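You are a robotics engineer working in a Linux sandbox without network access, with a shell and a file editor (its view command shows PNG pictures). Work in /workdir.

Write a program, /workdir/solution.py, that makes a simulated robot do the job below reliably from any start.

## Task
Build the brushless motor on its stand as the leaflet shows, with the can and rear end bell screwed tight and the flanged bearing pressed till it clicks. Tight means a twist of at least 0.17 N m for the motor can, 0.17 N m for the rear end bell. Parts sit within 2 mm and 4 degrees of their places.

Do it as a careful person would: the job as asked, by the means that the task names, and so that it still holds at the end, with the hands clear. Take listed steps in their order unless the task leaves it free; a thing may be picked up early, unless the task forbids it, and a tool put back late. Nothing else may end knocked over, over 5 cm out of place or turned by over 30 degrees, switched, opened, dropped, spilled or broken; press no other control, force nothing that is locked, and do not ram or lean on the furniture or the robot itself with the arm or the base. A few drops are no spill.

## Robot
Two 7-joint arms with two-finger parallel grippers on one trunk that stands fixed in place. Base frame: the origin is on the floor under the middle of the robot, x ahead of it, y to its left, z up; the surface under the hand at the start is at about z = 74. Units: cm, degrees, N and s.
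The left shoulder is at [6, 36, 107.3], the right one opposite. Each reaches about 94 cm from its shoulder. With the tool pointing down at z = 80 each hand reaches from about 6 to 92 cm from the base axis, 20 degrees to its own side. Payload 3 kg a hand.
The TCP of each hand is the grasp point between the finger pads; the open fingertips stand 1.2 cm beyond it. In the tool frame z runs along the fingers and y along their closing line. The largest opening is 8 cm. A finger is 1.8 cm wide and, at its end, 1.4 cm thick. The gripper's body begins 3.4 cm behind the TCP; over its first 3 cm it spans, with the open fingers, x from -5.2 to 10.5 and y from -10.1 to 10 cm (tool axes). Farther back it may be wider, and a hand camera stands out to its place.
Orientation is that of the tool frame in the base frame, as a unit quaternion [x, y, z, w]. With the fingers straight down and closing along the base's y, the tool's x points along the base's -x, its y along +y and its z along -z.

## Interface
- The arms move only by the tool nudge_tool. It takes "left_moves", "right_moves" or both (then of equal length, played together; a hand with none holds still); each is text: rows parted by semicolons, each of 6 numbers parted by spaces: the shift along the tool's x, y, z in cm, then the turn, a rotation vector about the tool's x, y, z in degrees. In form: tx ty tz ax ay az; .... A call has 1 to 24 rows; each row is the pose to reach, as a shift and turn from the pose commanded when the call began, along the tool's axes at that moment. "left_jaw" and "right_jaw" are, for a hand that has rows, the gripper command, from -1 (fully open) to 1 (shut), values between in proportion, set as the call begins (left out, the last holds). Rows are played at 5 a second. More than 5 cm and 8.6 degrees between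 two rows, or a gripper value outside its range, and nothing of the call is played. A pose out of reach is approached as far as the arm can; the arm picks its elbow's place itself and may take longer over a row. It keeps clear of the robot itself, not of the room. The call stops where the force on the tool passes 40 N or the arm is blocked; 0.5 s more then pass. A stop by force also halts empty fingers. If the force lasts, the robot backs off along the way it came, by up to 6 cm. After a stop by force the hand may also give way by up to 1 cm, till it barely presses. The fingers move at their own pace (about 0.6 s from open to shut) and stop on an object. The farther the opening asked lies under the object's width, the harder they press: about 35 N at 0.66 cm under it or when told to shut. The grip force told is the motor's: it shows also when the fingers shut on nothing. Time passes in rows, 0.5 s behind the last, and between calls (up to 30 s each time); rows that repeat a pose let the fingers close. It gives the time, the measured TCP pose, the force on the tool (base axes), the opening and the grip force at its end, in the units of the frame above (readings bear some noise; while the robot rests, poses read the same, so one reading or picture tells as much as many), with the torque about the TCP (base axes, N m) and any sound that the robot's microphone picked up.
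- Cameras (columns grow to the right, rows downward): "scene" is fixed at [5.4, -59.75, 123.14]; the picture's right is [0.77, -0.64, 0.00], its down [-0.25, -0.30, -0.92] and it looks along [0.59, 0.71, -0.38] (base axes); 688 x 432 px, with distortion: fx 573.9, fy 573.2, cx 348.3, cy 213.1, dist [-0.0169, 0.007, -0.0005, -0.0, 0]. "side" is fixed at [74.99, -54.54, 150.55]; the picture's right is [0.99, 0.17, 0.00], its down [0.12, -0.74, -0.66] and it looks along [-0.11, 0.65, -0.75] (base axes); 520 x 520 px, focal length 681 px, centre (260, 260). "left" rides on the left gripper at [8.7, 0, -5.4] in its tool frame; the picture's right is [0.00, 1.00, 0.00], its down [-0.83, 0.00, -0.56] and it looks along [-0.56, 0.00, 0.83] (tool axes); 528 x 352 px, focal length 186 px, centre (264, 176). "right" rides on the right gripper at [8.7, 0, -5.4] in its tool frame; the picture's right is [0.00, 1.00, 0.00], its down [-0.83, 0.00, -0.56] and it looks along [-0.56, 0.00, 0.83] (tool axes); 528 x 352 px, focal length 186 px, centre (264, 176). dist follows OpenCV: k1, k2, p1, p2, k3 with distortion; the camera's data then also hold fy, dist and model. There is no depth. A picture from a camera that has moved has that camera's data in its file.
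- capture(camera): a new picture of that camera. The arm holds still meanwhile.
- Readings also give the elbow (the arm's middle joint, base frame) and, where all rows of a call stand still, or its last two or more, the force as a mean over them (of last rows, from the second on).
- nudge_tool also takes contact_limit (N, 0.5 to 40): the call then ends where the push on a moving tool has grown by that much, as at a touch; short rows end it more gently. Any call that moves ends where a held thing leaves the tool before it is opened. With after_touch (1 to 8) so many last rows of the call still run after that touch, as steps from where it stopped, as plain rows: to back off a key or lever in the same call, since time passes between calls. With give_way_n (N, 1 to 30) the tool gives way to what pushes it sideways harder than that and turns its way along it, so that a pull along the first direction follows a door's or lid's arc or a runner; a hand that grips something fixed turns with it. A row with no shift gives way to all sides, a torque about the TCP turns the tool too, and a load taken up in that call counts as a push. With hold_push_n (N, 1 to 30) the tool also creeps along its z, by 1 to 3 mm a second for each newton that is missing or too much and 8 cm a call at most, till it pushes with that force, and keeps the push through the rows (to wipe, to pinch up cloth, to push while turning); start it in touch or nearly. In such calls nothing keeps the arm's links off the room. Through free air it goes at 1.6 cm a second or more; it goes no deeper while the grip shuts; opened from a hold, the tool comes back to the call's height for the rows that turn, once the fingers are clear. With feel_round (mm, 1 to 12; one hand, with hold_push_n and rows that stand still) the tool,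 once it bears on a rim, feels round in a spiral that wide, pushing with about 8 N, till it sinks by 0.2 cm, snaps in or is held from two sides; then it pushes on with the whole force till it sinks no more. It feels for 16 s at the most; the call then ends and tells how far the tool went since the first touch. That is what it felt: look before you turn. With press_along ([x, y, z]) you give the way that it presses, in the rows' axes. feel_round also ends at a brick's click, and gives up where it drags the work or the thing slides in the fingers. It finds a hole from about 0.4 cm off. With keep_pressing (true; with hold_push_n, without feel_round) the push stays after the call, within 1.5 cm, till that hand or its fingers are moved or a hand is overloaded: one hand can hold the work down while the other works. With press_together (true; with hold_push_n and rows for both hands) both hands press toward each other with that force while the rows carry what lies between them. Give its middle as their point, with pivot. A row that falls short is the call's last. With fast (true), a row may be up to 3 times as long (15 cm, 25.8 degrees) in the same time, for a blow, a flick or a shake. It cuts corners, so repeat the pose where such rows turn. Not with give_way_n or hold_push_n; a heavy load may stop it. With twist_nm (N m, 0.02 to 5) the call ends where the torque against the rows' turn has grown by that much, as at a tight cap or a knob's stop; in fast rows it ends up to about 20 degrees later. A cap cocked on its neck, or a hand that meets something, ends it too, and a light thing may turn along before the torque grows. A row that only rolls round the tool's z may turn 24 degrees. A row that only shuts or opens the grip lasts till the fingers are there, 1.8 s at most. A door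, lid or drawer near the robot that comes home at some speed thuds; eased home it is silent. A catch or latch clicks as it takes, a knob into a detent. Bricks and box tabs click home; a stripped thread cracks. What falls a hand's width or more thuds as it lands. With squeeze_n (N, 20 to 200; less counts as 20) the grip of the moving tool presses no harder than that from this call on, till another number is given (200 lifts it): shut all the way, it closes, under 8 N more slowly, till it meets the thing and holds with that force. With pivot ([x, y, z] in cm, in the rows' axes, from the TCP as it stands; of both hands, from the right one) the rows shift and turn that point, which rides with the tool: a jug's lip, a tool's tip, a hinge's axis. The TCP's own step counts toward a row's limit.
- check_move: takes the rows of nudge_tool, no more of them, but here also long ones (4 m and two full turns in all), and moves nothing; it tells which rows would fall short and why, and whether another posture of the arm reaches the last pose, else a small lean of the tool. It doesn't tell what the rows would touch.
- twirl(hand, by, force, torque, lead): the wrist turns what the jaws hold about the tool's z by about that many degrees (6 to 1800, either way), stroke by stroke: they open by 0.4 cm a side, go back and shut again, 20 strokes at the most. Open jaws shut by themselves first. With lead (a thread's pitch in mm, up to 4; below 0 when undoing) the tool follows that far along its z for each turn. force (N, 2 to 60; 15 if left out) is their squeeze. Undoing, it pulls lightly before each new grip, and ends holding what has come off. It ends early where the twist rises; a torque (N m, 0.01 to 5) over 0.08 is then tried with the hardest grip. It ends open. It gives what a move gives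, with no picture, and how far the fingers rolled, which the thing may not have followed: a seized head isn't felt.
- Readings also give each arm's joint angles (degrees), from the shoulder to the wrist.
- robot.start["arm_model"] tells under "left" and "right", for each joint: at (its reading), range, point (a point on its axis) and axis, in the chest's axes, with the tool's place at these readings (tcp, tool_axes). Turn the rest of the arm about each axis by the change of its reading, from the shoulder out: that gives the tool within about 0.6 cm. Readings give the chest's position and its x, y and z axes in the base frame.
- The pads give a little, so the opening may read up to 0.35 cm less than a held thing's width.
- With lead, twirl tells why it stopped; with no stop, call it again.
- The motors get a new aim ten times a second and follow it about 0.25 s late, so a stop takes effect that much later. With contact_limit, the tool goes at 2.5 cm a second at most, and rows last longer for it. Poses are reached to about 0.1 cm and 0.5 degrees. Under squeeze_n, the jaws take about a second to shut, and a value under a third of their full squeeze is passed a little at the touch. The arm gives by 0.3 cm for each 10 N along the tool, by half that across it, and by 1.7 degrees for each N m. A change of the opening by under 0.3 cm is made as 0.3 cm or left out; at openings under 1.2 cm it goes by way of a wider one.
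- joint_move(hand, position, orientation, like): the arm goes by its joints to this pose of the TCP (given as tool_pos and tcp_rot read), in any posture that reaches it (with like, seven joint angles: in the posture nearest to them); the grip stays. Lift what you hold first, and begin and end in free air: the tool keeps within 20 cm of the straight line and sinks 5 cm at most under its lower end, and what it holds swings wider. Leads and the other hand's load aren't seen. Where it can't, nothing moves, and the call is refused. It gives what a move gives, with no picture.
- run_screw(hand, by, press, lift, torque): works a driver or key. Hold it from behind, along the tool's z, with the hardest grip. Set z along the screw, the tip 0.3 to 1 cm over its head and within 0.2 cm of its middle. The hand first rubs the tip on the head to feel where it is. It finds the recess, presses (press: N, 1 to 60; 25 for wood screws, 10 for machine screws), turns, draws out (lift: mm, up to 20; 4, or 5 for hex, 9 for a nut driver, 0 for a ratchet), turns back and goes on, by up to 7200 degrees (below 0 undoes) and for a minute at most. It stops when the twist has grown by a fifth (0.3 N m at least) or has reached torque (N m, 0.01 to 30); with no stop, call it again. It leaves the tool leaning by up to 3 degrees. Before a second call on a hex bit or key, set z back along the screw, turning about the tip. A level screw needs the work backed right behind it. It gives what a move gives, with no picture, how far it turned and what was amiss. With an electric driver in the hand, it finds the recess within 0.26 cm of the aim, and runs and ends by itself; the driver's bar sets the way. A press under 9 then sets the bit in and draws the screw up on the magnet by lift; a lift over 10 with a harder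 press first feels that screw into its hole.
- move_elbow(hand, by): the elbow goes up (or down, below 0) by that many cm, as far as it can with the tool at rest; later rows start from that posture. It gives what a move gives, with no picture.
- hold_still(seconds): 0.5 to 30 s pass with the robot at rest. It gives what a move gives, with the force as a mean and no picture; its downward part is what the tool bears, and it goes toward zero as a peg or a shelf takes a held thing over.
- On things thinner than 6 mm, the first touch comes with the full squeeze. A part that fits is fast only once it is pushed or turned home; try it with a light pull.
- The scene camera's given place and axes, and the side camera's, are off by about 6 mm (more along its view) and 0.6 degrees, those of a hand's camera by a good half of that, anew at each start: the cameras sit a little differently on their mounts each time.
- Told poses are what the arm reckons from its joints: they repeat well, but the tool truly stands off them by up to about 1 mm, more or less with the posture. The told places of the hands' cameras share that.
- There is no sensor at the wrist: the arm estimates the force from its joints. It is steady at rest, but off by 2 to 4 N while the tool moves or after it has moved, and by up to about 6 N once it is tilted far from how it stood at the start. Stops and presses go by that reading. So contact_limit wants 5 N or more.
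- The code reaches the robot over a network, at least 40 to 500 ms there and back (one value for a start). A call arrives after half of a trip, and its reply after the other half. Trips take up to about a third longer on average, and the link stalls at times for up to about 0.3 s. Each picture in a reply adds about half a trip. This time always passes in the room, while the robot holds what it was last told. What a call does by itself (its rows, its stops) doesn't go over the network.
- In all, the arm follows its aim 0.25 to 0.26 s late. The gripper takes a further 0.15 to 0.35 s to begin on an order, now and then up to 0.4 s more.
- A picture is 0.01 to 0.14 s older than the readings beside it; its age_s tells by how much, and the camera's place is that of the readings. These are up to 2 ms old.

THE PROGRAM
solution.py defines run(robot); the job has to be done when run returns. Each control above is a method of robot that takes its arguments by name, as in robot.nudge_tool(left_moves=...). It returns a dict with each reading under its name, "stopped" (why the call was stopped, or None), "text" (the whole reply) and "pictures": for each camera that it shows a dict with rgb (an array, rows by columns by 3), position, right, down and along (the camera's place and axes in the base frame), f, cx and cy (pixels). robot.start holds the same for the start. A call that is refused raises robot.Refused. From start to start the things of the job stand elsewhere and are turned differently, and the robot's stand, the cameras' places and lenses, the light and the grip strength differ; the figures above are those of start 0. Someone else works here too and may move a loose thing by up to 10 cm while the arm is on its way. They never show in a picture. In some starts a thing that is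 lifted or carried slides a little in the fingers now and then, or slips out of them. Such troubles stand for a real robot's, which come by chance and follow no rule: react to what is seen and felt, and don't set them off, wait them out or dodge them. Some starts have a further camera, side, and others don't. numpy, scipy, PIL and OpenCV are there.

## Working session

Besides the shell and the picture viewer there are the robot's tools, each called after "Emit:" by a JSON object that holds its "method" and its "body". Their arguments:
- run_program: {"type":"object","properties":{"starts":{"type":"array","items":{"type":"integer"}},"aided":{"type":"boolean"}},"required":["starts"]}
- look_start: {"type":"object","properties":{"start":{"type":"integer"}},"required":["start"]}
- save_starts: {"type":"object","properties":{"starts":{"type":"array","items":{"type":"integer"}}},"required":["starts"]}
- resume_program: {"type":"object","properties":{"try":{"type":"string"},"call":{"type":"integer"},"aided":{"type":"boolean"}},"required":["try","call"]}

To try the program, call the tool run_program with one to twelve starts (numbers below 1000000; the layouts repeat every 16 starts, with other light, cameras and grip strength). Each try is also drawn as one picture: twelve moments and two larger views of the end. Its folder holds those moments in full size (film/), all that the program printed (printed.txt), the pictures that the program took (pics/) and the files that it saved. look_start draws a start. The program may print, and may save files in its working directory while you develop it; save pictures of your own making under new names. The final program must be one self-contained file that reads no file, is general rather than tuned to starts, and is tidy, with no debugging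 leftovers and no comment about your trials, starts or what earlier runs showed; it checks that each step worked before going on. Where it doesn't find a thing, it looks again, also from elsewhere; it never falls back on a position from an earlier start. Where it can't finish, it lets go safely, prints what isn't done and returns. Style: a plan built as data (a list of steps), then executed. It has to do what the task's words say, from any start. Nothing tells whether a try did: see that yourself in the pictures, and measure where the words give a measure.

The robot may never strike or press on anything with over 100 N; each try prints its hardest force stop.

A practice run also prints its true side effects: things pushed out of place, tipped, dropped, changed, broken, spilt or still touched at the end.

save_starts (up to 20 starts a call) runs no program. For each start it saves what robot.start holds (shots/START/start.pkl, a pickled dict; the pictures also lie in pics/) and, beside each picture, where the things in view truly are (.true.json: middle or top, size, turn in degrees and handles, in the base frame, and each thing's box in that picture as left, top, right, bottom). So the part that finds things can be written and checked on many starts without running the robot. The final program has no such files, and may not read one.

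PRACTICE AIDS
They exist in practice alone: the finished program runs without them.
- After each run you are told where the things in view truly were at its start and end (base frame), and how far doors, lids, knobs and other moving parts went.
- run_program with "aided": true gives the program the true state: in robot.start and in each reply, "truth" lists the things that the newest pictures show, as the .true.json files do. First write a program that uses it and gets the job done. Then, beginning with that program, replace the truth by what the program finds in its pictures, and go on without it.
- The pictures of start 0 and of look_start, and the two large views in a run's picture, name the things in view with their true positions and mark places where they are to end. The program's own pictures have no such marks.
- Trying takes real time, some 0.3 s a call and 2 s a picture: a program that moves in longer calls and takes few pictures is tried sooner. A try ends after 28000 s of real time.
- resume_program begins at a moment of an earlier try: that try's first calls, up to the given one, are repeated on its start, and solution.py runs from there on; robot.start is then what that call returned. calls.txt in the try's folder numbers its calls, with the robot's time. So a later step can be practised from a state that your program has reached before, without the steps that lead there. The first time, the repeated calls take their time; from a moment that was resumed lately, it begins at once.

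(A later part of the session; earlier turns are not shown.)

```bash
cd /workdir/dev && cat src/38_*.py src/40_*.py
```

```text
class Scene:
    """Where everything is, as far as the pictures have shown."""

    def __init__(self):
        self.table = Body("table", SHAPES["table"], frame((60, 0, TABLE_LEVEL)))
        self.board = self.leaflet = self.table_sides = None
        self.pegs, self.things, self.built = [], {}, ["stand"]
        self.lost, self.held = set(MARKS), set()
        self.stand_level = None

    @property
    def motor(self):
        """The stand and what has been built on it."""
        return [self.things[name] for name in self.built]

    def bodies(self, *but):
        fixed = [body for body in (self.table, self.board, self.leaflet) if body]
        return fixed + self.pegs + [body for name, body in self.things.items()
                                    if name not in (*self.lost, *self.held, *but)]

    def obstacles(self):
        """All bodies but those in the hands, the lost ones too where they were last seen."""
        return self.bodies() + [body for name, body in self.things.items() if name in self.lost]

    def map_out(self, views):
        """Calibrate the cameras on the board, and find the table's sides and the leaflet."""
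        for camera in dict.fromkeys(view.camera for view in views):
            colours = [view.colour_at(placed(self.board.pose, grid(range(-12, 13), range(-19, 20), [0])))
                       for view in views if view.camera is camera]
            camera.gain = np.float32(BOARD_COLOUR / np.mean(colours, 0))
        fit(views, [([self.board], BOARD_DOUBT)], [self.table], reaches=(10, 8, 6, 4, 3, 2), calibrate=True)
        evidence = Evidence(views)
        self.table_sides, self.leaflet = evidence.table_sides(), find_leaflet(evidence, self.board)

    def calibrate(self, views):
        free = [([body], [0.3, 0.3, 0.1] + [0.01 if abs(body.axis[2]) > 0.9999 else 4] * 2 + [4])
                for name, body in self.things.items() if name not in self.lost]
        fit(views, [([self.board], BOARD_DOUBT)] + free, self.bodies(), reaches=(3, 2, 1.5), calibrate=True)

    def check(self, views, *but):
        """Count as lost what the views should show plainly and do not."""
        for name, body in self.things.items():
            near = [view for view in views if np.linalg.norm(view.eye - body.centre) < 20 + 4 * body.shape.extent]
            if near and name not in (*but, *self.lost, *self.held, *self.built[1:]):
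                trial = body.copy()
                fit(near, [([trial], [0.15] * 3 + [1] * 3)], self.bodies(name), reaches=(3, 2))
                share, length = agreement(near, trial, self.bodies(name))
                if (share < 0.65 * LEAST_AGREEMENT and length > 40
                        and Evidence(near).score(pattern_of(body.shape), body.pose[None])[0] < 0):
                    self.lose(name)

    def lose(self, name):
        self.lost |= set(self.built) if name in self.built else {name}

    def seek(self, views):
        """Search the views for whatever is lost."""
        evidence = Evidence(views)
        evidence.confine(self.table_sides)
        evidence.explain(*[body for body in self.bodies() if body.shape.extent < 10])
        for name in [name for name in MARKS if name in self.lost and name not in self.built[1:]]:
            if self.leaflet:
                (evidence.screen if name in VIVID else evidence.explain)(self.leaflet)
            body = find(evidence, name, self.bodies(), self.places_on_motor(name))
            if body:
                evidence.explain(*self.enter(body))

    def places_on_motor(self, name):
        """Where a part may have come down if it fell over the motor."""
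        if PARTS[name].onto not in set(self.built) - self.lost:
            return []
        return [shifted(self.seat(name, frame()), height * UP) for height in np.linspace(0, PARTS[name].entry, 3)]

    def enter(self, body):
        """Note where a thing was found; gives it, with what it bears or stands on."""
        group = self.motor if body.name == "stand" and "stand" in self.things else [self.things.setdefault(body.name, body)]
        if body.name == "stand" and body.pose[:3, 0] @ group[0].pose[:3, 0] < 0:
            body.pose = body.pose @ frame(rotation=spun(180))
        carry(group, body.pose)
        if body.name == "stand":
            self.stand_level = body.centre[2]
        self.lost -= {member.name for member in group}
        holds, height, radius = PEGS.get(body.name, (None,) * 3)
        if height and body.axis[2] > 0.99 and abs(body.foot - BOARD_LEVEL - holds) < 0.2:
            peg = Shape(ring("other", 0, height, radius))
            self.pegs.append(Body("peg", peg, frame((*body.centre[:2], BOARD_LEVEL))))
            return group + self.pegs[-1:]
        return group

    def sight(self, views, name):
        """Refine a loose thing's pose from close by; whether the newest view has it there."""
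        body, others, found = self.things[name], self.bodies(name), []
        for guise in guises(name, body.pose, flipped=name in LONG):
            trial = Body(name, body.shape, guise)
            refine(views, trial, others, doubt=0.2, reaches=(6, 4, 2, 1.5))
            share, length = agreement(views[-1:], trial, others)
            if share > LEAST_AGREEMENT * (1 if len(views) == 1 else 0.7) and length > 15:
                handicap = 0.07 * (guise is not body.pose) + 0.12 * (trial.axis[2] < body.axis[2] - 1)
                found.append((agreement(views, trial, others)[0] - handicap, trial.pose))
        if found:
            body.pose = best_of(found, -1)
        return bool(found)

    def sight_motor(self, views):
        """The same for the stand with all that is on it.  The stand's own glossy sides are
        too vague for this, so it goes by the parts, or at first by the stand's bore."""
        stand, *parts = motor = self.motor
        level = (self.stand_level - stand.centre[2]) * UP
        marks = [mark.copy() for mark in parts] or [Body("bore", SHAPES["bore"], stand.pose)]
        first, others = marks[0].pose, self.bodies(*self.built[1:])
        carry(marks, shifted(first, level))
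        fit(views, [(marks, [0.3, 0.3, 0.05, 0.01, 0.01, 0.01])], others, reaches=(6, 4, 2, 1.5))
        shares, lengths = np.transpose([agreement(views[-1:], mark, others + marks) for mark in marks])
        there = shares @ lengths >= (0.35 if parts else 0.22) * lengths.sum() or lengths.sum() < 12
        if there:
            carry(motor, shifted(stand.pose, marks[0].centre - first[:3, 3]))
        return there

    def seat(self, name, near):
        """The upright pose of a part in its seat that is turned most like another pose."""
        stand, part = self.things["stand"], PARTS[name]
        rotation = uprighted(near)[:3, :3]
        if name in KEYED:
            rotation = spun(wrapped(heading(stand.pose[:3, 0]) - heading(rotation[:, 0]), 180)) @ rotation
        return frame((*self.things[part.onto].centre[:2], stand.centre[2] + part.seat), rotation)

    def in_seat(self, name):
        body = self.things[name]
        if name in REVERSIBLE and body.axis[2] < 0:
            body.pose = body.pose @ frame(rotation=turn(180 * X))
        miss = twist_between(self.seat(name, body.pose), body.pose)
        return np.linalg.norm(miss[:3]) < 0.25 and np.linalg.norm(miss[3:5]) < 4 and abs(miss[5]) < 6

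    def sight_seated(self, views, name):
        """Whether a part that has just been let go sits in its place; if so, it counts as built in."""
        body = self.things[name]
        body.pose = self.seat(name, body.pose)
        if not self.sight_motor(views):
            self.lose("stand")
        body.pose = seat = self.seat(name, body.pose)
        fit(views, [([body], [0.1, 0.1, 0.1, 2, 2, 2])], self.bodies(), reaches=(4, 3, 2, 1.5))
        if agreement(views, body, self.bodies())[0] < LEAST_AGREEMENT:
            self.lose(name)
        elif self.in_seat(name):
            body.pose = seat
            self.built.append(name)
        return name in self.built

    def sink(self, name, by=FAR):
        """Note that a part has gone deeper, at the most till it is home."""
        body, part = self.things[name], PARTS[name]
        left = body.centre[2] - (self.things["stand"].centre[2] + part.seat - part.run)
        body.pose = shifted(body.pose, -min(by, left) * UP)


# ---------------------------------------------------------------- the arms

DOWN = np.diag([-1.0, 1.0, -1.0])


class Trouble(Exception):
    """Something did not go as planned; the step is worth another attempt."""


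def tool_pose(position, yaw=0, lean=(0, 0, 0)):
    return frame(position, turn(lean) @ spun(yaw) @ DOWN)


def attitude(poses):
    """The lean (a rotation vector) and the yaw of tool poses."""
    lean = swing(-UP, poses[..., :3, 2])
    return lean, heading(-(turn(-lean) @ poses[..., :3, :3])[..., 0])


def drawn_back(tools, distance):
    return tools @ frame((0, 0, -distance))


class Joints:
    """An arm's joints, to tell beforehand how easily it reaches a pose."""
    moving, girth = [0, 1, 3, 4, 5, 6], 7
    limits = np.array([(-150, 150), (-90, 92), (-90, 90), (46, 166), (-125, 125), (12, 168), (-197, 107)])
    easy = np.array([(-120, 120), (-70, 70), (-90, 90), (75, 150), (-80, 80), (35, 140), (-170, 80)])

    def __init__(self, start, name):
        model = start["arm_model"][name]
        chest = frame(start["chest position"], np.transpose(start["chest axes"]))
        self.at = np.array(model["at"])
        self.axes, self.points = unit(np.array(model["axis"])) @ chest[:3, :3].T, placed(chest, np.array(model["point"]))
        self.home = chest @ frame(model["tcp"], np.transpose(model["tool_axes"]))
        self.shoulder = self.points[1]
        self.other_arm = Body("resting arm", SHAPES["resting arm"], frame((18, -41 * np.sign(self.shoulder[1]), 100)))
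        self.roll_sense, self.middle_roll = np.sign(self.axes[6, 2]), np.mean(model["range"][6])
        self.middle_yaw = (attitude(self.home)[1] - self.bearing(self.home)
                           + self.roll_sense * (self.middle_roll - self.at[6]))

    def bearing(self, tools):
        return heading(tools[..., :3, 3] - self.shoulder)

    def spare_yaw(self, tools):
        """How far the tools are yawed from the middle of the wrist's range."""
        return wrapped(attitude(tools)[1] - self.bearing(tools) - self.middle_yaw)

    def yaw(self, tools):
        """Their yaws, counted so that the wrist can turn evenly from one to another."""
        return self.bearing(tools) + self.middle_yaw + self.spare_yaw(tools)

    def forward(self, angles):
        pose, axes, points = frame(np.zeros((len(angles), 3))), [], []
        for axis, point, change in zip(self.axes, self.points, (angles - self.at).T):
            axes.append(pose[:, :3, :3] @ axis)
            points.append(placed(pose, point[None])[:, 0])
            rotation = turn(np.outer(change, axis))
            pose = pose @ frame(point - rotation @ point, rotation)
        return pose @ self.home, np.stack(axes, 1), np.stack(points, 1)

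    def strain(self, tools, obstacles):
        """0 for a tool pose that is easy to reach, more near a joint's end, and infinite
        beyond it or where the wrist or the forearm would come up against something."""
        angles = np.tile([0.0, 25, 0, 100, 0, 55, 0], (len(tools), 1))
        angles[:, 0] = np.sign(self.axes[0, 2]) * self.bearing(tools)
        angles[:, 6] = self.middle_roll + self.roll_sense * self.spare_yaw(tools)
        for _ in range(16):
            pose, axes, points = self.forward(angles)
            miss = np.c_[tools[:, :3, 3] - pose[:, :3, 3], turn_of(tools[:, :3, :3] @ np.swapaxes(pose[:, :3, :3], 1, 2))]
            slopes = np.concatenate([np.radians(np.cross(axes, pose[:, None, :3, 3] - points)), axes], 2)[:, self.moving]
            step = np.linalg.solve(slopes @ np.swapaxes(slopes, 1, 2) + 0.002 * np.eye(6), slopes @ miss[..., None])[..., 0]
            angles[:, self.moving] += step / np.maximum(np.abs(step).max(1, keepdims=True) / 20, 1)
        over = ((angles - np.clip(angles, *self.easy.T))[..., None] / (self.limits - self.easy + 1e-9)).max(2)
        links = np.concatenate([points[:, 5] + along * (points[:, 3] - points[:, 5]) + aside * axes[:, 5]
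                                for along in (0, 0.2, 0.4, 0.6) for aside in (-7, 0, 7)] + [drawn_back(tools, 16)[:, :3, 3]])
        room = np.min([body.gap(links) for body in (*obstacles, self.other_arm)], 0).reshape(-1, len(tools)).min(0)
        return np.where((np.abs(miss).max(1) < 0.3) & (over.max(1) < 1) & (room > self.girth), (over ** 2).sum(1), np.inf)


class Arm:
    """One arm with its gripper and its camera."""

    def __init__(self, robot, name):
        self.robot, self.name = robot, name
        self.side = 1 if name == "left" else -1
        self.joints, self.camera = Joints(robot.start, name), Camera()
        self.rest, self.haven = tool_pose((40, 40 * self.side, 104)), (52, 18 * self.side)
        self.offsets, self.aim, self.mishaps = [], self.rest, []
        self.load = self.hold = self.errand = None
        self.heard = ""
        self._read(robot.start)

    def _read(self, reply):
        def value(key):
            return np.array(reply[f"{self.name}_{key}"], float)
        self.reading = frame(value("tool_pos"), Rotation.from_quat(value("tcp_rot")).as_matrix())
        self.force, self.moment, self.width = value("ft_force"), value("moment"), float(value("gripper_width"))
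        self.angles = value("joint angles")
        self.heard += "".join(line for line in reply["text"].splitlines() if "heard" in line or "left the tool" in line)
        if self.load:
            self.load.pose = self.pose @ self.hold

    @property
    def pose(self):
        """The tool's pose, reckoned like the places of its camera."""
        return shifted(self.reading, np.median(self.offsets[-7:], 0) if self.offsets else 0)

    @property
    def at_work(self):
        return np.linalg.norm(self.pose[:3, 3] - self.rest[:3, 3]) > 3

    @property
    def holding(self):
        return self.width > 0.5 * self.errand.width and "left the tool" not in self.heard

    @property
    def clicked(self):
        return "snap" in self.heard or "click" in self.heard

    def look(self):
        view = View(self.robot.capture(camera=self.name)["pictures"][self.name], self.camera, self.width, self.load)
        self.offsets.append(view.tool[:3, 3] - self.reading[:3, 3])
        return view

    def play(self, poses, jaw=None, **options):
        """Run through poses; gives why the arm stopped, or None."""
        self.aim = poses[-1]
        if jaw is not None:
            options[f"{self.name}_jaw"] = jaw
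        for rows in np.array_split(poses, -(-len(poses) // 24)):
            text = "; ".join(" ".join(f"{value:.3f}" for value in twist_between(self.pose, row)) for row in rows)
            reply = self.robot.nudge_tool(**{f"{self.name}_moves": text}, **options)
            self._read(reply)
            if self.load and not self.holding:
                raise Trouble(f"the {self.load.name} slipped out of the fingers")
            if reply["stopped"] or "out of reach" in reply["text"]:
                return reply["stopped"] or "out of reach"
        return None

    def line(self, start, end, pace=3.0):
        """Poses from one pose to another, short enough to be rows."""
        ends = np.array([start, end])
        ends = np.c_[ends[:, :3, 3], attitude(ends)[0], self.joints.yaw(ends)]
        change = ends[1] - ends[0]
        count = 1 + int(max(np.linalg.norm(change[:3]) / pace, (np.linalg.norm(change[3:6]) + abs(change[6])) / 7.5))
        steps = np.linspace(*ends, count + 1)[1:]
        return tool_pose(steps[:, :3], steps[:, 6], steps[:, 3:6])

    def follow(self, poses, opening=None):
        """Go through free air."""
        goal = poses[-1]
        for _ in range(2):
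            if self.play(np.r_[poses, [goal]], None if opening is None else 1 - 2 * opening / WIDEST):
                break
            if (np.abs(twist_between(self.pose, goal)) < (0.6, 0.6, 0.6, 4, 4, 4)).all():
                return
            poses = self.line(self.pose, goal)
        raise Trouble(f"the {self.name} arm did not get where it was going")

    def move(self, goal, pace=3.0):
        self.follow(self.line(self.pose, goal, pace))

    def unwind(self):
        """At rest: undo the swivel that the upper arm has gathered on its ways."""
        if abs(self.angles[2]) > 15:
            self._read(self.robot.joint_move(
                hand=self.name, position=list(self.rest[:3, 3]), like=list(self.angles * (0, 1, 0, 1, 0, 1, 0)),
                orientation=list(Rotation.from_matrix(self.rest[:3, :3]).as_quat())))

    def settle(self, goal):
        """Come exactly to a pose close by."""
        for _ in range(3):
            miss = twist_between(self.pose, self.steady(goal))
            if np.linalg.norm(miss[:3]) < 0.06 and np.linalg.norm(miss[3:]) < 0.1:
                break
            self.move(self.steady(goal), 1)

    def steady(self, goal):
        """A goal without a turn too slight for the wrist to follow; the load's foot still gets to its place."""
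        if np.linalg.norm(twist_between(self.pose, goal)[3:]) > 1:
            return goal
        foot = placed(self.hold, self.load.shape.bottom * UP[None]) if self.load else np.zeros((1, 3))
        return shifted(self.pose, (placed(goal, foot) - placed(self.pose, foot))[0])

    def feel(self, goal, limit=6, pace=0.25):
        """Go slowly toward a pose; whether something was touched on the way."""
        return bool(self.play(self.line(self.pose, self.steady(goal), pace), contact_limit=limit))

    def feel_round(self, width):
        self.play(np.array([self.pose] * 3), hold_push_n=7, feel_round=width, press_along=list(-self.pose[2, :3]))

    def twist(self, angle, sink, torque):
        """Turn what is held clockwise; whether it has come up to the torque on the way."""
        share = np.linspace(0, 1, round(angle / 8) + 1)[1:]
        if not self.play(self.pose @ frame(np.outer(sink * share, UP), spun(angle * share)), twist_nm=0.7 * torque):
            return False
        for _ in range(12):
            if self.moment[2] > torque:
                return True
            self.play(self.pose @ frame(rotation=spun([2.5])))
        return False

    def take(self, body, errand):
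        """Note that the fingers hold a body, which they have drawn to the middle between them."""
        hold = inverse(self.pose) @ body.pose
        hold[1, 3] = 0
        self.load, self.hold, self.errand, self.heard = body, hold, errand, ""

    def shut(self, squeeze):
        self.play(self.pose[None], 1, squeeze_n=squeeze)

    def open(self, opening):
        self.load = None
        self.play(self.pose[None], 1 - 2 * opening / WIDEST)
```

```bash
cd /workdir/dev && cat src/50_*.py src/60_*.py
```

```text
# ---------------------------------------------------------------- choosing moves

HOVER, CEILING = 6.0, 97
STROKE = 192


@dataclass
class Move:
    """A way to take a thing to a goal.  The grasp is the tool's pose in the thing's frame,
    once that has been given a turn that leaves the thing looking the same."""
    cost: float
    arm: Arm = None
    symmetry: np.ndarray = None
    grasp: np.ndarray = None
    width: float = 0
    goal: np.ndarray = None
    to_seat: bool = False
    origin: np.ndarray = None
    troubled: bool = False

    def __bool__(self):
        return self.arm is not None

    @property
    def opening(self):
        return opening_for(self.width)

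    def undone(self):
        """The move that takes the thing back to where it was picked up."""
        return replace(self, goal=self.origin, to_seat=False)


NO_MOVE = Move(np.inf)


def clearance(tools, opening, obstacles, load=None):
    """How far the hand, and the points of its load, stay from the obstacles at each tool pose.
    The table and the board count as farther, since the fingertips have to go near them,
    and the leaflet as nearer, since its place is less sure."""
    hand, least = hand_shape(round(opening, 1)), np.full(len(tools), 2.0)
    if not len(tools):
        return least
    to_tool = inverse(tools)

    def gaps(shape, points):
        return shape.gap(points.reshape(-1, 3)).reshape(len(points), -1).min(1)

    for body in obstacles:
        to_body = inverse(body.pose) @ tools
        if body.shape.extent > 10:
            least = np.minimum(least, gaps(body.shape, placed(to_body, hand.hull)) + (-0.3 if body.name == "leaflet" else 0.2))
        else:
            near = np.flatnonzero(gaps(hand, placed(to_tool, body.centre[None])) < body.shape.extent + least)
            if len(near):
                least[near] = np.minimum(least[near], gaps(hand, placed(to_tool[near] @ body.pose, body.shape.hull)))
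        if load is not None:
            least = np.minimum(least, gaps(body.shape, placed(to_body, load)))
    return least


def rate(arm, tools, opening, obstacles):
    """The cost of coming to each tool pose along the fingers: higher where
    something went wrong before, and infinite where it cannot be done."""
    lean = angle_between(tools[:, :3, 2], -UP)
    cost = np.where(lean < 63, 0.5 * (lean / 45) ** 2, np.inf)
    for mishap in arm.mishaps:
        apart = np.linalg.norm(tools[:, :3, 3] - mishap[:3, 3], axis=1) / 10
        askew = np.linalg.norm(tools[:, :3, :3] - mishap[:3, :3], axis=(1, 2))
        cost += 1.5 * np.exp(-apart ** 2 - askew ** 2)
    for back in (0, HOVER):
        open_to = np.flatnonzero(cost < np.inf)
        if len(open_to):
            cost[open_to] += 0.5 * arm.joints.strain(drawn_back(tools[open_to], back), obstacles)
    for back in (0, 0.4 * HOVER, HOVER):
        open_to = np.flatnonzero(cost < np.inf)
        room = clearance(drawn_back(tools[open_to], back), opening, obstacles)
        cost[open_to] += np.where(room > 0.25, 0.4 * np.maximum(1.5 - room, 0) ** 2, np.inf)
    return cost


def route(arm, goal, opening, obstacles):
    """The lowest clear way to a pose: up, across and down, if need be by way of a haven."""
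    load = placed(arm.hold, arm.load.shape.hull) if arm.load else None
    start, top = arm.pose, min(max(arm.pose[2, 3], goal[2, 3]), CEILING)
    wanted = min(1.2, clearance(np.array([start, goal]), opening, obstacles, load).min() - 0.15)

    def at_height(pose, height):
        return shifted(pose, max(height - pose[2, 3], 0) * UP)

    ways = [[at_height(start, height), at_height(goal, height)] for height in np.arange(top, CEILING + 1, 3)]
    for height in (CEILING - 5, CEILING):
        middle = frame((*arm.haven, height))
        turning = [middle @ frame(rotation=pose[:3, :3]) for pose in (start, frame(rotation=DOWN), goal)]
        ways += [[at_height(start, height), *stops, at_height(goal, height)] for stops in (turning[1:2], turning)]
    for way in ways:
        legs = [(first, second) for first, second in itertools.pairwise([start, *way, goal])
                if not np.allclose(first, second)]
        fine = np.concatenate([arm.line(*leg, 1.0) for leg in legs] + [goal[None]])
        if (clearance(fine, opening, obstacles, load).min() > wanted
                and (len(fine) < 4 or arm.joints.strain(fine[3::2], obstacles).max() < np.inf)):
            return np.concatenate([arm.line(*leg) for leg in legs] + [goal[None]])
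    arm.aim = goal
    raise Trouble(f"the {arm.name} arm has no clear way")


def end_grasps(name, pitches):
    """Ways to take a part by its upper end, with the fingertips at one level: (cost, grasp)."""
    tips = frame((PARTS[name].grip - FINGERTIP) * UP)
    return [(abs(pitch) / 30 + 4 * back, tips @ frame(back * UP, turn(pitch * Y) @ DOWN)
             @ frame((0.55 * np.sign(pitch), 0, -FINGERTIP - 0.3 * np.tan(np.radians(abs(pitch))))))
            for pitch in {*pitches, *np.negative(pitches)} for back in (0, 0.12, 0.24)]


def side_grasps(name, pitches, shifts=(0,)):
    """Ways to take a long part by its waist, or by a place a little along from there."""
    return [(back + 0.1 * abs(shift), drawn_back(frame((PARTS[name].waist + shift) * UP, turn(pitch * Y) @ DOWN), back))
            for pitch in {*pitches, *np.negative(pitches)} for back in (0, 0.6) for shift in shifts]


def length_grasps(name):
    """Ways to take a lying tube from end to end, by the upper part of its wall."""
    return [(0, frame(0.82 * SHAPES[name].radius * X, turn(90 * Y) @ DOWN @ spun(roll))) for roll in (-90, 90)]


def symmetries(body):
    """Turns about a thing's axis from which it can be held; among them those that keep the fingers level."""
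    angles = np.arange(0, 360, 180) if body.name == "stand" else heading(body.pose[2, :3]) + np.arange(0, 360, 6)
    ends = [0, 180] if body.name in REVERSIBLE else [0]
    return np.concatenate([frame(rotation=spun(angles) @ turn(end * X)) for end in ends])


def best_move(arms, scene, name, ways, goals, goal_costs, width=None):
    """The cheapest move that picks a thing up in one of these ways and brings it to one of
    the goals.  Unless it is keyed, it may arrive turned any way about its axis."""
    body, width, keyed = scene.things[name], width or PARTS[name].width, name in KEYED
    turns, picks = symmetries(body), []
    tools = np.concatenate([body.pose @ turns @ grasp for _, grasp in ways])
    askew = np.degrees(np.arcsin(np.abs(tools[:, 2, 1]).clip(0, 1)))
    for arm in arms:
        costs = rate(arm, tools, opening_for(width), scene.bodies()) + (askew / 30) ** 2 + 0.3 * (not arm.at_work)
        picks += [(cost + ways[number // len(turns)][0], arm, number) for number, cost in enumerate(costs)]
    best, rated = NO_MOVE, {}
    for cost, arm, number in sorted(picks, key=lambda pick: pick[0]):
        if cost + goal_costs.min() >= best.cost:
            break
        way, spin = divmod(number, len(turns))
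        symmetry, grasp = (frame(), turns[spin] @ ways[way][1]) if keyed else (turns[spin], ways[way][1])
        key, places = (arm, number if keyed else way), goals @ grasp
        if key not in rated:
            rated[key] = goal_costs + rate(arm, places, opening_for(width), scene.bodies(name))
        totals = cost + rated[key] + 0.002 * np.abs(arm.joints.yaw(places) - arm.joints.yaw(tools[number]))
        if totals.min() < best.cost:
            best = Move(totals.min(), arm, symmetry, grasp, width, goals[totals.argmin()])
    return best


def over_middle(arm, position):
    """The tool pose at a place with the wrist in the middle of its range."""
    return tool_pose(position, arm.joints.bearing(frame(position)) + arm.joints.middle_yaw)


def stroke_start(arm, position):
    """The tool pose from which the wrist has a whole stroke ahead."""
    return over_middle(arm, position) @ frame(rotation=spun(-STROKE / 2))


def screwing_cost(arm, scene, stand):
    """The cost for an arm of working over a stand at this place."""
    starts = [stroke_start(arm, stand + height * UP) for height in (PARTS["can"].seat + PARTS["can"].grip, 11)]
    tools = np.concatenate([start @ frame(rotation=spun(np.linspace(0, STROKE, 9))) for start in starts])
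    return rate(arm, tools, PARTS["can"].opening, [body for body in scene.bodies() if body.shape.extent > 10]).max()


def workers(arms, scene):
    """The arms that can work over the motor, the better one first."""
    costs = {arm: screwing_cost(arm, scene, scene.things["stand"].centre) - 0.3 * arm.at_work for arm in arms}
    return sorted((arm for arm in arms if costs[arm] < np.inf), key=costs.get)


def seat_move(arms, scene, name):
    """How to bring a part straight from where it is to just over its place in the motor."""
    stand = scene.things["stand"]
    yaws = heading(stand.pose[:3, 0]) + np.arange(0, 360, 180 if name in KEYED else 10)
    goals = frame(stand.centre + (PARTS[name].seat + 0.5) * UP, spun(yaws))
    for pitches in ((0,), (15, 30)):
        ways = end_grasps(name, pitches) + (side_grasps(name, (45, 60)) if name == "rotor" else [])
        move = best_move(arms, scene, name, ways, goals, np.zeros(len(goals)))
        if move:
            break
    return replace(move, to_seat=True)


def free_spots(scene, name, count=12):
    """Places on the board with room for a thing and a hand, and how crowded or far off each is."""
    spots = placed(scene.board.pose, grid(np.linspace(-10, 10, 6), np.linspace(-17, 17, 9), [0]))
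    radius = SHAPES[name].radius
    room = np.min([body.gap(spots + 0.5 * UP) for body in scene.bodies(name) if body not in (scene.table, scene.board)], 0)
    costs = (0.08 * np.maximum(radius + 6 - room, 0) ** 2 + 0.01 * np.linalg.norm(spots - scene.things[name].centre, axis=1)
             + 0.01 * np.maximum(16 - np.linalg.norm(spots - scene.things["stand"].centre, axis=1), 0) ** 2)
    best = [number for number in np.argsort(costs) if room[number] > SHAPES[name].extent + 0.5][:count]
    return spots[best], costs[best]


def spot_move(arms, scene, name):
    """How to stand a part upright on a place from which it can be put in; failing that,
    how to lay it where it can be stood up next."""
    shape, part, others = SHAPES[name], PARTS[name], scene.bodies(name)
    spots, costs = free_spots(scene, name)
    if not len(spots):
        return NO_MOVE
    yaws = spun(np.arange(0, 360, 20))

    def outlook(rotations, height, takers, next_ways):
        goals = frame(spots[:, None] + height * UP, rotations).reshape(-1, 4, 4)
        ahead = np.min([cost + rate(arm, goals @ grasp, part.opening, others)
                        for arm in takers for cost, grasp in next_ways], 0)
        return goals, costs[:, None] + ahead.reshape(len(spots), -1)

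    goals, ahead = outlook(yaws, -shape.bottom, workers(arms, scene), end_grasps(name, (0,))[::2])
    ways = end_grasps(name, (0, 15, 30)) + (side_grasps(name, (45, 60)) if name in LONG else [])
    moves = [best_move(arms, scene, name, ways, goals, np.repeat(ahead.min(1), len(yaws)) - 1)]
    if moves[0].cost > 3 and name in LONG:
        slants = [(0, frame(part.waist * UP, spun(spin) @ turn(pitch * Y) @ DOWN)) for spin, pitch in ((0, 45), (180, -45))]
        goals, ahead = outlook(yaws @ turn(-90 * Y), shape.radius, arms, slants)
        goals, ahead = np.r_[goals, goals @ frame(rotation=spun(180))], np.tile(ahead.ravel(), 2)
        reach = min(shape.top, 3) - 0.8
        ways = side_grasps(name, range(45, 136, 15), np.array([-reach, 0, reach]) - part.waist)
        moves.append(best_move(arms, scene, name, ways, goals, ahead))
        if 2 * shape.top < WIDEST:
            moves.append(best_move(arms, scene, name, length_grasps(name), goals, ahead + 0.5, 2 * shape.top))
    return min(moves, key=lambda move: move.cost)


def stand_move(arms, scene):
    """How to shift the stand by as little as lets an arm work over it."""
    stand = scene.things["stand"]
    shifts = np.concatenate([distance * spun(np.arange(0, 360, 30))[:, :, 0] for distance in (3, 4.4, 8)])
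    goals = shifted(stand.pose, shifts)
    others = [body for body in scene.bodies("stand") if body not in (scene.table, scene.board)]
    costs = np.array([min(screwing_cost(arm, scene, goal[:3, 3]) for arm in arms)
                      if min(body.gap(placed(goal, stand.shape.hull)).min() for body in others) > 0.7
                      and scene.board.gap(goal[None, :3, 3] * (1, 1, 0) + (BOARD_LEVEL - 1.5) * UP)[0] < -1.4
                      else np.inf for goal in goals])
    costs += 3 * (np.linalg.norm(shifts, axis=1) > 5)
    return best_move(arms, scene, "stand", end_grasps("stand", (0, 15, 30)), goals, costs)


# ---------------------------------------------------------------- the job

# Places to look from, round by round: ahead of the board's middle, to the arm's side of it, and yaw.
STATIONS = (((-4, 11, 0), (3, 14, -90), (3, 7, 70)),
            ((5, 8, -165), (4, 26, 20), (-10, 20, -60)),
            ((8, 4, 0), (-12, 6, 60), (0, 32, -100)))
STATION_HEIGHT = 92
SLACK = 0.28
LEAD, TIGHT, HARDEST_PRESS = 0.1, 0.35, 34


class Job:
    """The skills that the plan is made of.  Each raises Trouble unless it has worked."""

    def __init__(self, robot):
        self.arms = [Arm(robot, "left"), Arm(robot, "right")]
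        self.scene = Scene()

    # Getting about

    def go(self, arm, goal, opening):
        way = route(arm, goal, arm.width if arm.load else max(opening, arm.width), self.scene.obstacles())
        arm.follow(way, None if arm.load else opening)

    def park(self, *but):
        for arm in self.arms:
            if arm not in but and arm.at_work:
                self.go(arm, arm.rest, WIDEST)
                arm.unwind()

    def travel(self, arm, goal, opening=WIDEST):
        self.park(arm)
        self.go(arm, goal, opening)

    def worker(self):
        for arm in workers(self.arms, self.scene):
            return arm
        raise Trouble("no arm can work over the stand")

    # Looking

    def survey(self):
        scene = self.scene
        for arm in self.arms:
            arm.follow(arm.line(arm.pose, arm.rest), WIDEST)
        views = []
        for place in ((50, 15, 104), (44, 26, 104), (56, 6, 102)):
            for arm in self.arms:
                self.travel(arm, tool_pose(np.multiply(place, (1, arm.side, 1)), lean=20 * Y))
                views.append(arm.look())
                views[-1].balance_on_fingers()
            scene.board = find_board(views)
            if scene.board:
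                break
        else:
            raise Trouble("the parts board is not in sight")
        views += self.look_round(STATIONS[0])
        scene.map_out(views)
        scene.seek(views)
        scene.calibrate(views)
        for stations in STATIONS[1:]:
            if scene.lost:
                views = self.search(stations, views)

    def look_round(self, stations):
        views = []
        for arm in sorted(self.arms, key=lambda arm: not arm.at_work):
            for ahead, aside, yaw in stations:
                place = self.scene.board.centre[:2] + (ahead, aside * arm.side)
                tools = tool_pose(np.linspace((*place, STATION_HEIGHT), (*arm.haven, STATION_HEIGHT), 8), yaw * arm.side)
                costs = rate(arm, tools, WIDEST, self.scene.obstacles()) + 0.5 * np.arange(len(tools))
                if costs.min() < np.inf:
                    self.travel(arm, tools[costs.argmin()])
                    views.append(arm.look())
        return views

    def search(self, stations, earlier):
        views = self.look_round(stations)
        self.scene.check(views)
        self.scene.seek(earlier + views)
        return earlier + views

    def locate(self, *names):
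        """Look for whatever is lost, and for these things from ever more places."""
        views = []
        for stations in STATIONS:
            if self.scene.lost & set(names if views else MARKS):
                views = self.search(stations, views)
        for name in self.scene.lost & set(names):
            raise Trouble(f"the {name} is nowhere in sight")

    def sight(self, arm, name, views=()):
        """Take a close look at a loose thing or at the motor; gives the views of it so far."""
        scene, views, expected = self.scene, [*views, arm.look()], self.scene.things[name].pose
        scene.check(views[-1:], name)
        if not (scene.sight_motor(views) if name in scene.built else scene.sight(views, name)):
            scene.lose(name)
            raise Trouble(f"the {name} is not where it was")
        if np.linalg.norm(twist_between(expected, scene.things[name].pose)[3:]) > 25:
            raise Trouble(f"the {name} lies otherwise than it seemed to")
        return views

    # Handling

    def approach(self, arm, name, grasp, opening):
        """Bring the open fingers round a thing, looking on the way."""
        body, views = self.scene.things[name], []
        self.travel(arm, drawn_back(body.pose @ grasp, HOVER), opening)
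        for back in (HOVER / 2, 0):
            views = self.sight(arm, name, views)
            if arm.feel(drawn_back(body.pose @ grasp, back), limit=8, pace=0.5):
                raise Trouble(f"the fingers met something on the way to the {name}")
        self.sight(arm, name, views)
        arm.settle(body.pose @ grasp)

    def pick(self, name, move):
        arm, body, part = move.arm, self.scene.things[name], PARTS[name]
        body.pose = body.pose @ move.symmetry
        self.approach(arm, name, move.grasp, move.opening)
        if part.dip:
            arm.feel(shifted(arm.pose, -part.dip * UP))
        arm.shut(part.squeeze)
        if not -0.6 < arm.width - move.width < 0.3:
            arm.open(move.opening)
            raise Trouble(f"the fingers did not close on the {name}")
        arm.take(body, replace(move, origin=body.pose))
        self.scene.held.add(name)
        arm.move(shifted(arm.pose, (2 + PEGS.get(name, (0, 0))[1]) * UP), 1)

    def sight_load(self, arm, view):
        """See how the load sits in the fingers, where it may have slid; whether that could be made out."""
        load, others, axes, found = view.load, self.scene.bodies(), arm.pose[:3, :3], []
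        for along, across in grid([0, -0.6, 0.6, -1.2, 1.2], [0, 0.5, 1, 1.5, 2]):
            load.pose = shifted(arm.load.pose, axes @ (along, 0, across))
            fit([view], [([load], [0.15, 0.03, 0.15, 0.5, 3, 0.5])], others, axes, (6, 4, 2, 1.5))
            found.append((agreement([view], load, others)[0] - 0.1 * bool(found), load.pose))
            if found[-1][0] > 0.7:
                break
        pose = best_of(found, 0.6 * LEAST_AGREEMENT)
        if pose is not None:
            arm.load.pose, arm.hold = pose, inverse(arm.pose) @ pose
        return pose is not None

    def let_go(self, arm):
        self.scene.held.remove(arm.load.name)
        arm.open(arm.errand.opening)
        arm.move(drawn_back(arm.pose, HOVER), 1.5)

    def set_down(self, arm):
        body, goal = arm.load, arm.errand.goal
        peg = PEGS.get(body.name, (0, 0))[1]
        self.travel(arm, shifted(goal, (2.5 + peg) * UP) @ inverse(arm.hold))
        leeway = 1.0 if self.sight_load(arm, arm.look()) else 2.5
        arm.settle(shifted(goal, (leeway + peg) * UP) @ inverse(arm.hold))
        if not arm.feel(shifted(goal, -0.6 * UP) @ inverse(arm.hold)) or body.centre[2] > goal[2, 3] + leeway:
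            raise Trouble(f"the {body.name} did not come to rest on the board")
        self.let_go(arm)
        self.sight(arm, body.name)

    # Building

    def make_room(self):
        """See to it that an arm can work over the stand."""
        self.locate("stand")
        stand = self.scene.things["stand"]
        if min(screwing_cost(arm, self.scene, stand.centre) for arm in self.arms) > 1:
            move = stand_move(self.arms, self.scene)
            if move:
                self.pick("stand", move)
                self.set_down(move.arm)
        self.worker()

    def fetch(self, name):
        """Get a part into a hand that can put it in, by way of a better place if need be."""
        for _ in range(5):
            for arm in self.arms:
                if arm.load and arm.errand.to_seat:
                    return arm
                if arm.load:
                    self.set_down(arm)
            self.locate(name)
            move = seat_move(self.arms, self.scene, name) or spot_move(self.arms, self.scene, name)
            if not move:
                break
            self.pick(name, move)
        raise Trouble(f"there is no way to take the {name}")

    def put_in(self, name):
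        self.locate("stand", name)
        if name in self.scene.held or not self.scene.in_seat(name):
            arm = self.fetch(name)
            self.insert(arm)
        else:
            arm = self.worker()
            self.travel(arm, over_middle(arm, self.scene.things[name].centre + (PARTS[name].grip + HOVER) * UP))
        if not self.scene.sight_seated([arm.look()], name):
            raise Trouble(f"the {name} does not sit right")

    def insert(self, arm):
        scene, body = self.scene, arm.load
        name, part = body.name, PARTS[body.name]

        def over_seat(height):
            return shifted(scene.seat(name, arm.errand.goal), height * UP) @ inverse(arm.hold)

        def left_to_go():
            return body.centre[2] - scene.seat(name, body.pose)[2, 3]

        clear = max(member.crown for member in scene.motor) + 1 - body.shape.bottom - scene.seat(name, body.pose)[2, 3]
        slack = SLACK + 0.7 * part.dip
        for feel_round in (0, 3, 5):
            self.travel(arm, over_seat(clear + 3))
            views = []
            for height in (clear, part.entry + 0.3):
                views = self.sight(arm, "stand", views)
                if not self.sight_load(arm, views[-1]):
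                    arm.errand = arm.errand.undone()
                    raise Trouble(f"the {name} has shifted in the fingers")
                arm.feel(over_seat(height), pace=0.5)
            arm.settle(over_seat(left_to_go()))
            arm.feel(over_seat(-0.4))
            if left_to_go() > slack and feel_round:
                arm.feel_round(feel_round)
                arm.feel(shifted(arm.pose, -(left_to_go() + 0.4) * UP))
            if left_to_go() < slack:
                break
            arm.move(shifted(arm.pose, (clear - left_to_go()) * UP), 1)
        else:
            arm.errand = arm.errand.undone()
            raise Trouble(f"the {name} does not go in")
        self.let_go(arm)

    def screw(self, name):
        self.locate("stand")
        arm, body, part = self.worker(), self.scene.things[name], PARTS[name]
        grasp = inverse(body.pose) @ stroke_start(arm, body.centre + part.grip * UP)
        self.approach(arm, name, grasp, part.opening)
        for _ in range(14):
            arm.shut(60)
            if abs(arm.width - part.width) > 0.4:
                raise Trouble(f"the fingers did not close on the {name}")
            tight = arm.twist(STROKE, 2 * LEAD * STROKE / 360, TIGHT)
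            arm.open(part.opening)
            if tight:
                break
            self.scene.sink(name, LEAD * STROKE / 360)
            arm.move(body.pose @ grasp)
            self.sight(arm, name)
            arm.settle(body.pose @ grasp)
        else:
            raise Trouble(f"the {name} does not come tight")
        self.scene.sink(name)
        arm.move(drawn_back(arm.pose, HOVER))

    def press(self, name):
        self.locate("stand")
        arm, body = self.worker(), self.scene.things[name]
        touch = inverse(body.pose) @ over_middle(arm, body.centre + (body.shape.top + FINGERTIP) * UP)
        self.travel(arm, drawn_back(body.pose @ touch, 2))
        self.sight(arm, name)
        arm.shut(20)
        arm.settle(drawn_back(body.pose @ touch, 0.6))
        arm.heard, free = "", arm.force[2]
        arm.feel(drawn_back(body.pose @ touch, -0.6))
        for _ in range(18):
            if arm.clicked or abs(arm.force[2] - free) > HARDEST_PRESS:
                break
            arm.play(drawn_back(arm.pose, -0.15)[None])
        clicked = arm.clicked
        arm.move(drawn_back(arm.pose, HOVER))
        if not clicked:
            raise Trouble(f"the {name} has not clicked")
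        self.scene.sink(name)

    def recover(self):
        """Get clear of the work.  What is still in the fingers gets one more go, and is then put back."""
        for arm in self.arms:
            arm.mishaps.append(arm.aim)
            if arm.load and not arm.holding:
                arm.load.pose = shifted(arm.load.pose, (BOARD_LEVEL - arm.load.foot) * UP)
                self.scene.held.remove(arm.load.name)
                self.scene.lose(arm.load.name)
                arm.load = None
            elif arm.load:
                arm.errand = arm.errand.undone() if arm.errand.troubled else replace(arm.errand, troubled=True)
            rise = min(HOVER, CEILING - arm.pose[2, 3])
            if rise > 0.5:
                if not arm.load:
                    arm.open(min(arm.width + 1.2, WIDEST))
                arm.move(shifted(arm.pose, rise * UP) if arm.load else drawn_back(arm.pose, rise), 1.5)

    def give_up(self):
        for arm in self.arms:
            if arm.load:
                arm.errand = arm.errand.undone()
                self.set_down(arm)
        self.park()


PLAN = [
    ("find the parts", Job.survey),
    ("get at the stand", Job.make_room),
    ("set the front end bell in the stand", Job.put_in, "front bell"),
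    ("put in the large bearing", Job.put_in, "large bearing"),
    ("put in the rotor", Job.put_in, "rotor"),
    ("lower the stator over it", Job.put_in, "stator"),
    ("put on the motor can", Job.put_in, "can"),
    ("screw the motor can tight", Job.screw, "can"),
    ("lay the sensor board on", Job.put_in, "sensor board"),
    ("put on the rear end bell", Job.put_in, "rear bell"),
    ("screw the rear end bell tight", Job.screw, "rear bell"),
    ("put in the flanged bearing", Job.put_in, "flanged bearing"),
    ("press the flanged bearing till it clicks", Job.press, "flanged bearing"),
    ("take the hands away", Job.park),
]
ATTEMPTS = 8


def attempt(robot, action, *arguments):
    """Whether an action went through without trouble."""
    try:
        action(*arguments)
    except (Trouble, robot.Refused) as trouble:
        print(f"Trouble: {trouble}")
        return False
    return True


def run(robot):
    job = Job(robot)
    for number, (_, skill, *arguments) in enumerate(PLAN):
        for _ in range(ATTEMPTS):
            if attempt(robot, skill, job, *arguments):
                break
            attempt(robot, job.recover)
        else:
            attempt(robot, job.give_up)
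            print("Not done: " + "; ".join(step[0] for step in PLAN[number:]))
            return
    print("The motor is built.")
```

```bash
cd /workdir/dev && cat debug.py lg.sh sum.py all12.sh t12.py pm.py
```

```text
# ================= dev only
import pickle, time, traceback
np.set_printoptions(precision=2, suppress=True, linewidth=200)
_f = open('log.txt', 'w')
NAMES={'motor stand':'stand','front end bell':'front bell','large bearing':'large bearing','rotor':'rotor','stator':'stator','motor can':'can','sensor board':'sensor board','rear end bell':'rear bell','flanged bearing':'flanged bearing'}
class D: n=0; truth={}; t=0; job=None; views=[]
def LOG(*a): _f.write('%d ' % D.n + ' '.join(str(x) for x in a) + '\n'); _f.flush()
_print = print
def print(*a): LOG('PRINT', *a); _print('[%d]' % D.n, *a)
KNOWN=('time:','left_','right_','chest ','left joints allow','right joints allow')
class Proxy:
    def __init__(s, r): s.r=r; s.start=r.start; s.Refused=r.Refused
    def __getattr__(s, m):
        def call(**kw):
            D.n += 1
            rep = getattr(s.r, m)(**kw)
            for t in rep.get('truth', []):
                if t['name'] in NAMES:
                    n=NAMES[t['name']]; D.truth[n] = t
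            if m == 'joint_move': LOG('  . joint_move', rep[kw['hand']+'_tool_pos'], [round(x) for x in rep[kw['hand']+'_joint angles']], rep['stopped'])
            elif m != 'capture':
                h = 'left' if 'left_moves' in kw else 'right'
                ex = ' | '.join(l for l in rep['text'].split('\n') if not l.startswith(KNOWN)).replace("the commanded pose now lies on the row's line, as far along as the tool got",'').replace('the force on the tool changed by as much as was asked','TOUCH')
                LOG('  .', h[0], 'rows', kw[h+'_moves'].count(';')+1, {k: (round(v,2) if isinstance(v,float) else v) for k, v in kw.items() if 'moves' not in k and k!='press_along'}, rep[h+'_tool_pos'], 'f', rep[h+'_ft_force'], 'mz', rep[h+'_moment'][2], 'w', rep[h+'_gripper_width'], 't', rep['time'], 'J', [round(x) for x in rep[h+'_joint angles']], ex[:200])
            return rep
        return call
def err(name):
    b = D.job.scene.things.get(name); t = D.truth.get(name)
    if b is None: return name + ' unknown'
    s = '%s est %s tilt %.1f' % (name, b.centre, angle_between(b.axis, UP))
    if t: s += ' ERR %s true tilt %s' % (b.centre - t['centre'], t.get('tilt'))
    return s
def dump(tag):
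    j = D.job; sc = j.scene
    st = dict(things={n: b.pose for n, b in sc.things.items()}, built=sc.built, lost=sc.lost, board=sc.board and sc.board.pose, leaflet=sc.leaflet and sc.leaflet.pose, sides=sc.table_sides,
              pegs=[(p.pose, p.shape.top, p.shape.radius) for p in sc.pegs], cams=[(a.camera.error, a.camera.gain) for a in j.arms], arms=[(a.reading, a.width, a.offsets) for a in j.arms], truth=dict(D.truth),
              start={k: v for k, v in j.arms[0].robot.start.items() if k != 'pictures'})
    pickle.dump(st, open('state_%s.pkl' % tag, 'wb'))
def wrap(cls, name, after=None, before=None):
    fn = getattr(cls, name)
    def w(*a, **k):
        if before: before(*a, **k)
        r = fn(*a, **k)
        if after: after(r, *a, **k)
        return r
    setattr(cls, name, w); return w
def shares(views, bodies): return ['%.2f/%.0f' % agreement(views, b, D.job.scene.bodies()) for b in bodies]
def _look(v, arm):
    cv2.imwrite('v%03d.jpg' % D.n, v.rgb[:, :, ::-1], [1, 97]); D.view = v
    pickle.dump(dict(told=v.told, f=v.focal, middle=v.middle, width=arm.width, arm=arm.name, error=arm.camera.error, gain=arm.camera.gain, truth=dict(D.truth), things={n: b.pose for n, b in D.job.scene.things.items()}), open('v%03d.pkl' % D.n, 'wb'))
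wrap(Arm, 'look', _look)
wrap(Job, '__init__', lambda r, j, robot: setattr(D, 'job', j))
wrap(Scene, 'sight', lambda r, sc, v, n: LOG('sight', r, err(n), shares(v[-1:], [sc.things[n]])))
wrap(Scene, 'sight_motor', lambda r, sc, v: LOG('motor', r, err(sc.built[-1]), shares(v[-1:], sc.motor)))
wrap(Scene, 'sight_seated', lambda r, sc, v, n: LOG('SEATED', r, err(n), shares(v, [sc.things[n]]), D.truth.get(n, {}).get('centre')))
wrap(Scene, 'lose', lambda r, sc, n: LOG('LOST', n))
wrap(Scene, 'seek', lambda r, sc, v: LOG('seek: lost', sc.lost))
wrap(Job, 'sight_load', lambda r, j, a, v: LOG('load', err(a.load.name), 'hold', a.hold[:3, 3], setattr(v.load, 'pose', a.load.pose) or shares([v], [v.load])))
wrap(Job, 'pick', None, lambda j, n, m: LOG('PICK', n, m.arm.name, 'pitch %.0f' % angle_between(m.grasp[:3, 2], -UP), 'lean %.0f' % angle_between((j.scene.things[n].pose @ m.symmetry @ m.grasp)[:3, 2], -UP), 'to', m.goal[:3, 3], m.to_seat))
_attempt = attempt
def attempt(robot, action, *a):
    LOG('=====', action.__name__, *a[1:], 'cpu %.0f' % time.process_time())
    ok = _attempt(robot, action, *a)
    if action.__name__ == 'survey':
        for n in MARKS: LOG('   ', err(n))
    if not ok or action.__name__ == 'survey': dump('%03d' % D.n)
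    return ok
_run = run
def run(robot):
    try: _run(Proxy(robot))
    except Exception:
        LOG(traceback.format_exc()); dump('crash'); raise
#!/bin/sh
# usage: lg.sh run from to [all]
d=$(ls -d /workdir/runs/$1* | tail -1)
if [ -n "$4" ]; then awk -v a=$2 -v b=$3 '$1>=a && $1<=b' $d/log.txt; else awk -v a=$2 -v b=$3 '$1>=a && $1<=b && ($2!="." || /stopped|heard|feel_round|reach/)' $d/log.txt; fi | sed "s/stopped in row [0-9]* ([a-z]* hand)://; s/'//g; s/contact_limit/cl/; s/ true tilt/ tt/; s/  */ /g; s/ t [0-9.]* J [^]]*]/ /" | cut -c1-${W:-170}
"""summary of a batch of runs"""
import sys,glob,re
for d in sorted(glob.glob('/workdir/runs/%s*'%sys.argv[1])):
    try: L=open(d+'/log.txt').read().splitlines()
    except Exception: continue
    step=''; ev=[]; fmax=0
    for l in L:
        n=l.split()[0]
        if '=====' in l and 'recover' not in l: step=' '.join(l.split()[2:-2]).replace('put_in ','')
        if 'feel_round' in l: ev.append('%s:feel(%s)'%(n,step))
        if 'LOST' in l: ev.append('%s:lost(%s)'%(n,l.split('LOST ')[1]))
        if 'thud' in l or 'crack' in l: ev.append('%s:%s'%(n,'thud' if 'thud' in l else 'CRACK'))
        if 'reach' in l: ev.append('%s:reach'%n)
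        if 'stopped' in l and 'TOUCH' not in l and 'torque' not in l: ev.append('%s:STOP'%n)
    print(d.split('/')[-1],' '.join(ev))
export OMP_NUM_THREADS=1 OPENBLAS_NUM_THREADS=1; (python t12.py 0 1 2 3 4 5 6 7 > /tmp/o1 2>&1 & sleep 1; python t12.py 8 9 10 11 12 13 14 15 > /tmp/o2 2>&1; wait); cat /tmp/o1 /tmp/o2
from env import *
S=build(59); globals().update({k:v for k,v in vars(S).items() if k[:2]!="__"})
import sys,time
np.set_printoptions(precision=1,suppress=True,linewidth=200)
class R: pass
def mk(s):
    d=load(s); r=R(); r.start=d['start']; arms=[Arm(r,'left'),Arm(r,'right')]
    for a in arms: a.reading=a.rest
    P,C=pickle.load(open('/tmp/found%d.pkl'%s,'rb')); sc=Scene()
    sc.board=Body('board',SHAPES['board'],P['board']); sc.leaflet=Body('leaflet',SHAPES['leaflet'],P['leaflet'])
    for n in MARKS: sc.enter(Body(n,SHAPES[n],P[n]))
    return arms,sc
def desc(m,sc,n):
    a=sc.things[n].pose@m.symmetry@m.grasp; b=m.goal@m.grasp
    return '%s p%.0f w%.1f lean %.0f>%.0f c%.1f'%(m.arm.name[0],angle_between(m.grasp[:3,2],-UP),m.width,angle_between(a[:3,2],-UP),angle_between(b[:3,2],-UP),m.cost)
if __name__=='__main__':
  for s in map(int,sys.argv[1:]):
    arms,sc=mk(s); t=time.time(); out=[]
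    cs=[screwing_cost(a,sc,sc.things['stand'].centre) for a in arms]
    if min(cs)>1:
        m=stand_move(arms,sc); out.append('stand %s'%(m and desc(m,sc,'stand')))
        if m: sc.things['stand'].pose=m.goal
    for n in list(PARTS)[1:]:
        for k in range(3):
            m=seat_move(arms,sc,n)
            if m: break
            m2=spot_move(arms,sc,n); out.append('%s: %s'%(n,desc(m2,sc,n) if m2 else None))
            if not m2: break
            sc.things[n].pose=m2.goal
        if not m: out.append('NO PLAN %s'%sc.things[n].centre); del sc.things[n]; continue
        if angle_between((m.goal@m.grasp)[:3,2],-UP)>2: out.append('%s seat %s'%(n,desc(m,sc,n)))
        sc.things[n].pose=shifted(m.goal,-0.5*UP); sc.built.append(n)
    print(s,np.array(cs),' | '.join(out),'t %.0f'%(time.time()-t),flush=True)
"""post-mortem helpers"""
from env import *
S=build(89); globals().update({k:v for k,v in vars(S).items() if k[:2]!="__"})
import sys,time,os
np.set_printoptions(precision=2,suppress=True,linewidth=200)
def rundir(r): return sorted(glob.glob('/workdir/runs/%s*'%r))[-1]
def view(r,n):
    d=pickle.load(open('%s/v%03d.pkl'%(rundir(r),n),'rb')); rgb=cv2.imread('%s/v%03d.jpg'%(rundir(r),n))[:,:,::-1].copy()
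    c=Camera(); c.error,c.gain=d['error'],d['gain']; T=d['told']
    v=View(dict(rgb=rgb,position=T[:3,3],right=T[:3,0],down=T[:3,1],along=T[:3,2],f=d['f'],cx=d['middle'][0]+.5,cy=d['middle'][1]+.5),c,d['width']); v.d=d; return v
class R: pass
def state(r,tag=None):
    fs=sorted(glob.glob(rundir(r)+'/state_%s*.pkl'%('' if tag is None else '%03d'%tag)))
    st=pickle.load(open(fs[0],'rb')); rb=R(); rb.start=st['start']; j=Job(rb); sc=j.scene
    sc.board=Body('board',SHAPES['board'],st['board']); sc.leaflet=None if st['leaflet'] is None else Body('leaflet',SHAPES['leaflet'],st['leaflet']); sc.table_sides=st['sides']
    sc.things={n:Body(n,SHAPES[n],p) for n,p in st['things'].items()}; sc.built=st['built']; sc.lost=st['lost']
    sc.pegs=[Body('peg',Shape(ring('other',0,h,r_)),p) for p,h,r_ in st['pegs']]
    for a,(e,g),(rd,w,o) in zip(j.arms,st['cams'],st['arms']): a.camera.error,a.camera.gain,a.reading,a.width,a.offsets=e,g,rd,w,o
    j.truth=st['truth']; return j
def at(j,v):
    for n,p in v.d['things'].items():
        j.scene.things.setdefault(n,Body(n,SHAPES[n],p)).pose=p
def overlay(v,bodies,others,around=None,half=70,zoom=3):
    c=v.project(around if around is not None else bodies[0].centre)[0].round().astype(int) if bodies or around is not None else np.array([264,176])
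    x0,y0=np.clip(c-half,0,v.size-2*half)
    im=cv2.resize(v.rgb[y0:y0+2*half,x0:x0+2*half,::-1].copy(),None,fx=zoom,fy=zoom,interpolation=cv2.INTER_CUBIC)
    for b in bodies:
        pts,_,off,ln,cl=v.edge_offsets(b,others,2)
        for p,o,k in zip(v.project(pts)[0] if len(pts) else [],off,cl):
            q=((p-(x0,y0)+.5)*zoom).astype(int); cv2.circle(im,tuple(int(x) for x in q),1,(0,255,0) if abs(o)<1 and k>.3 else (0,0,255),-1)
    return im
def sheet(ims,cols=3):
    while len(ims)%cols: ims.append(np.zeros_like(ims[0]))
    cv2.imwrite('/workdir/v/a.png',np.vstack([np.hstack(ims[i:i+cols]) for i in range(0,len(ims),cols)]))
```

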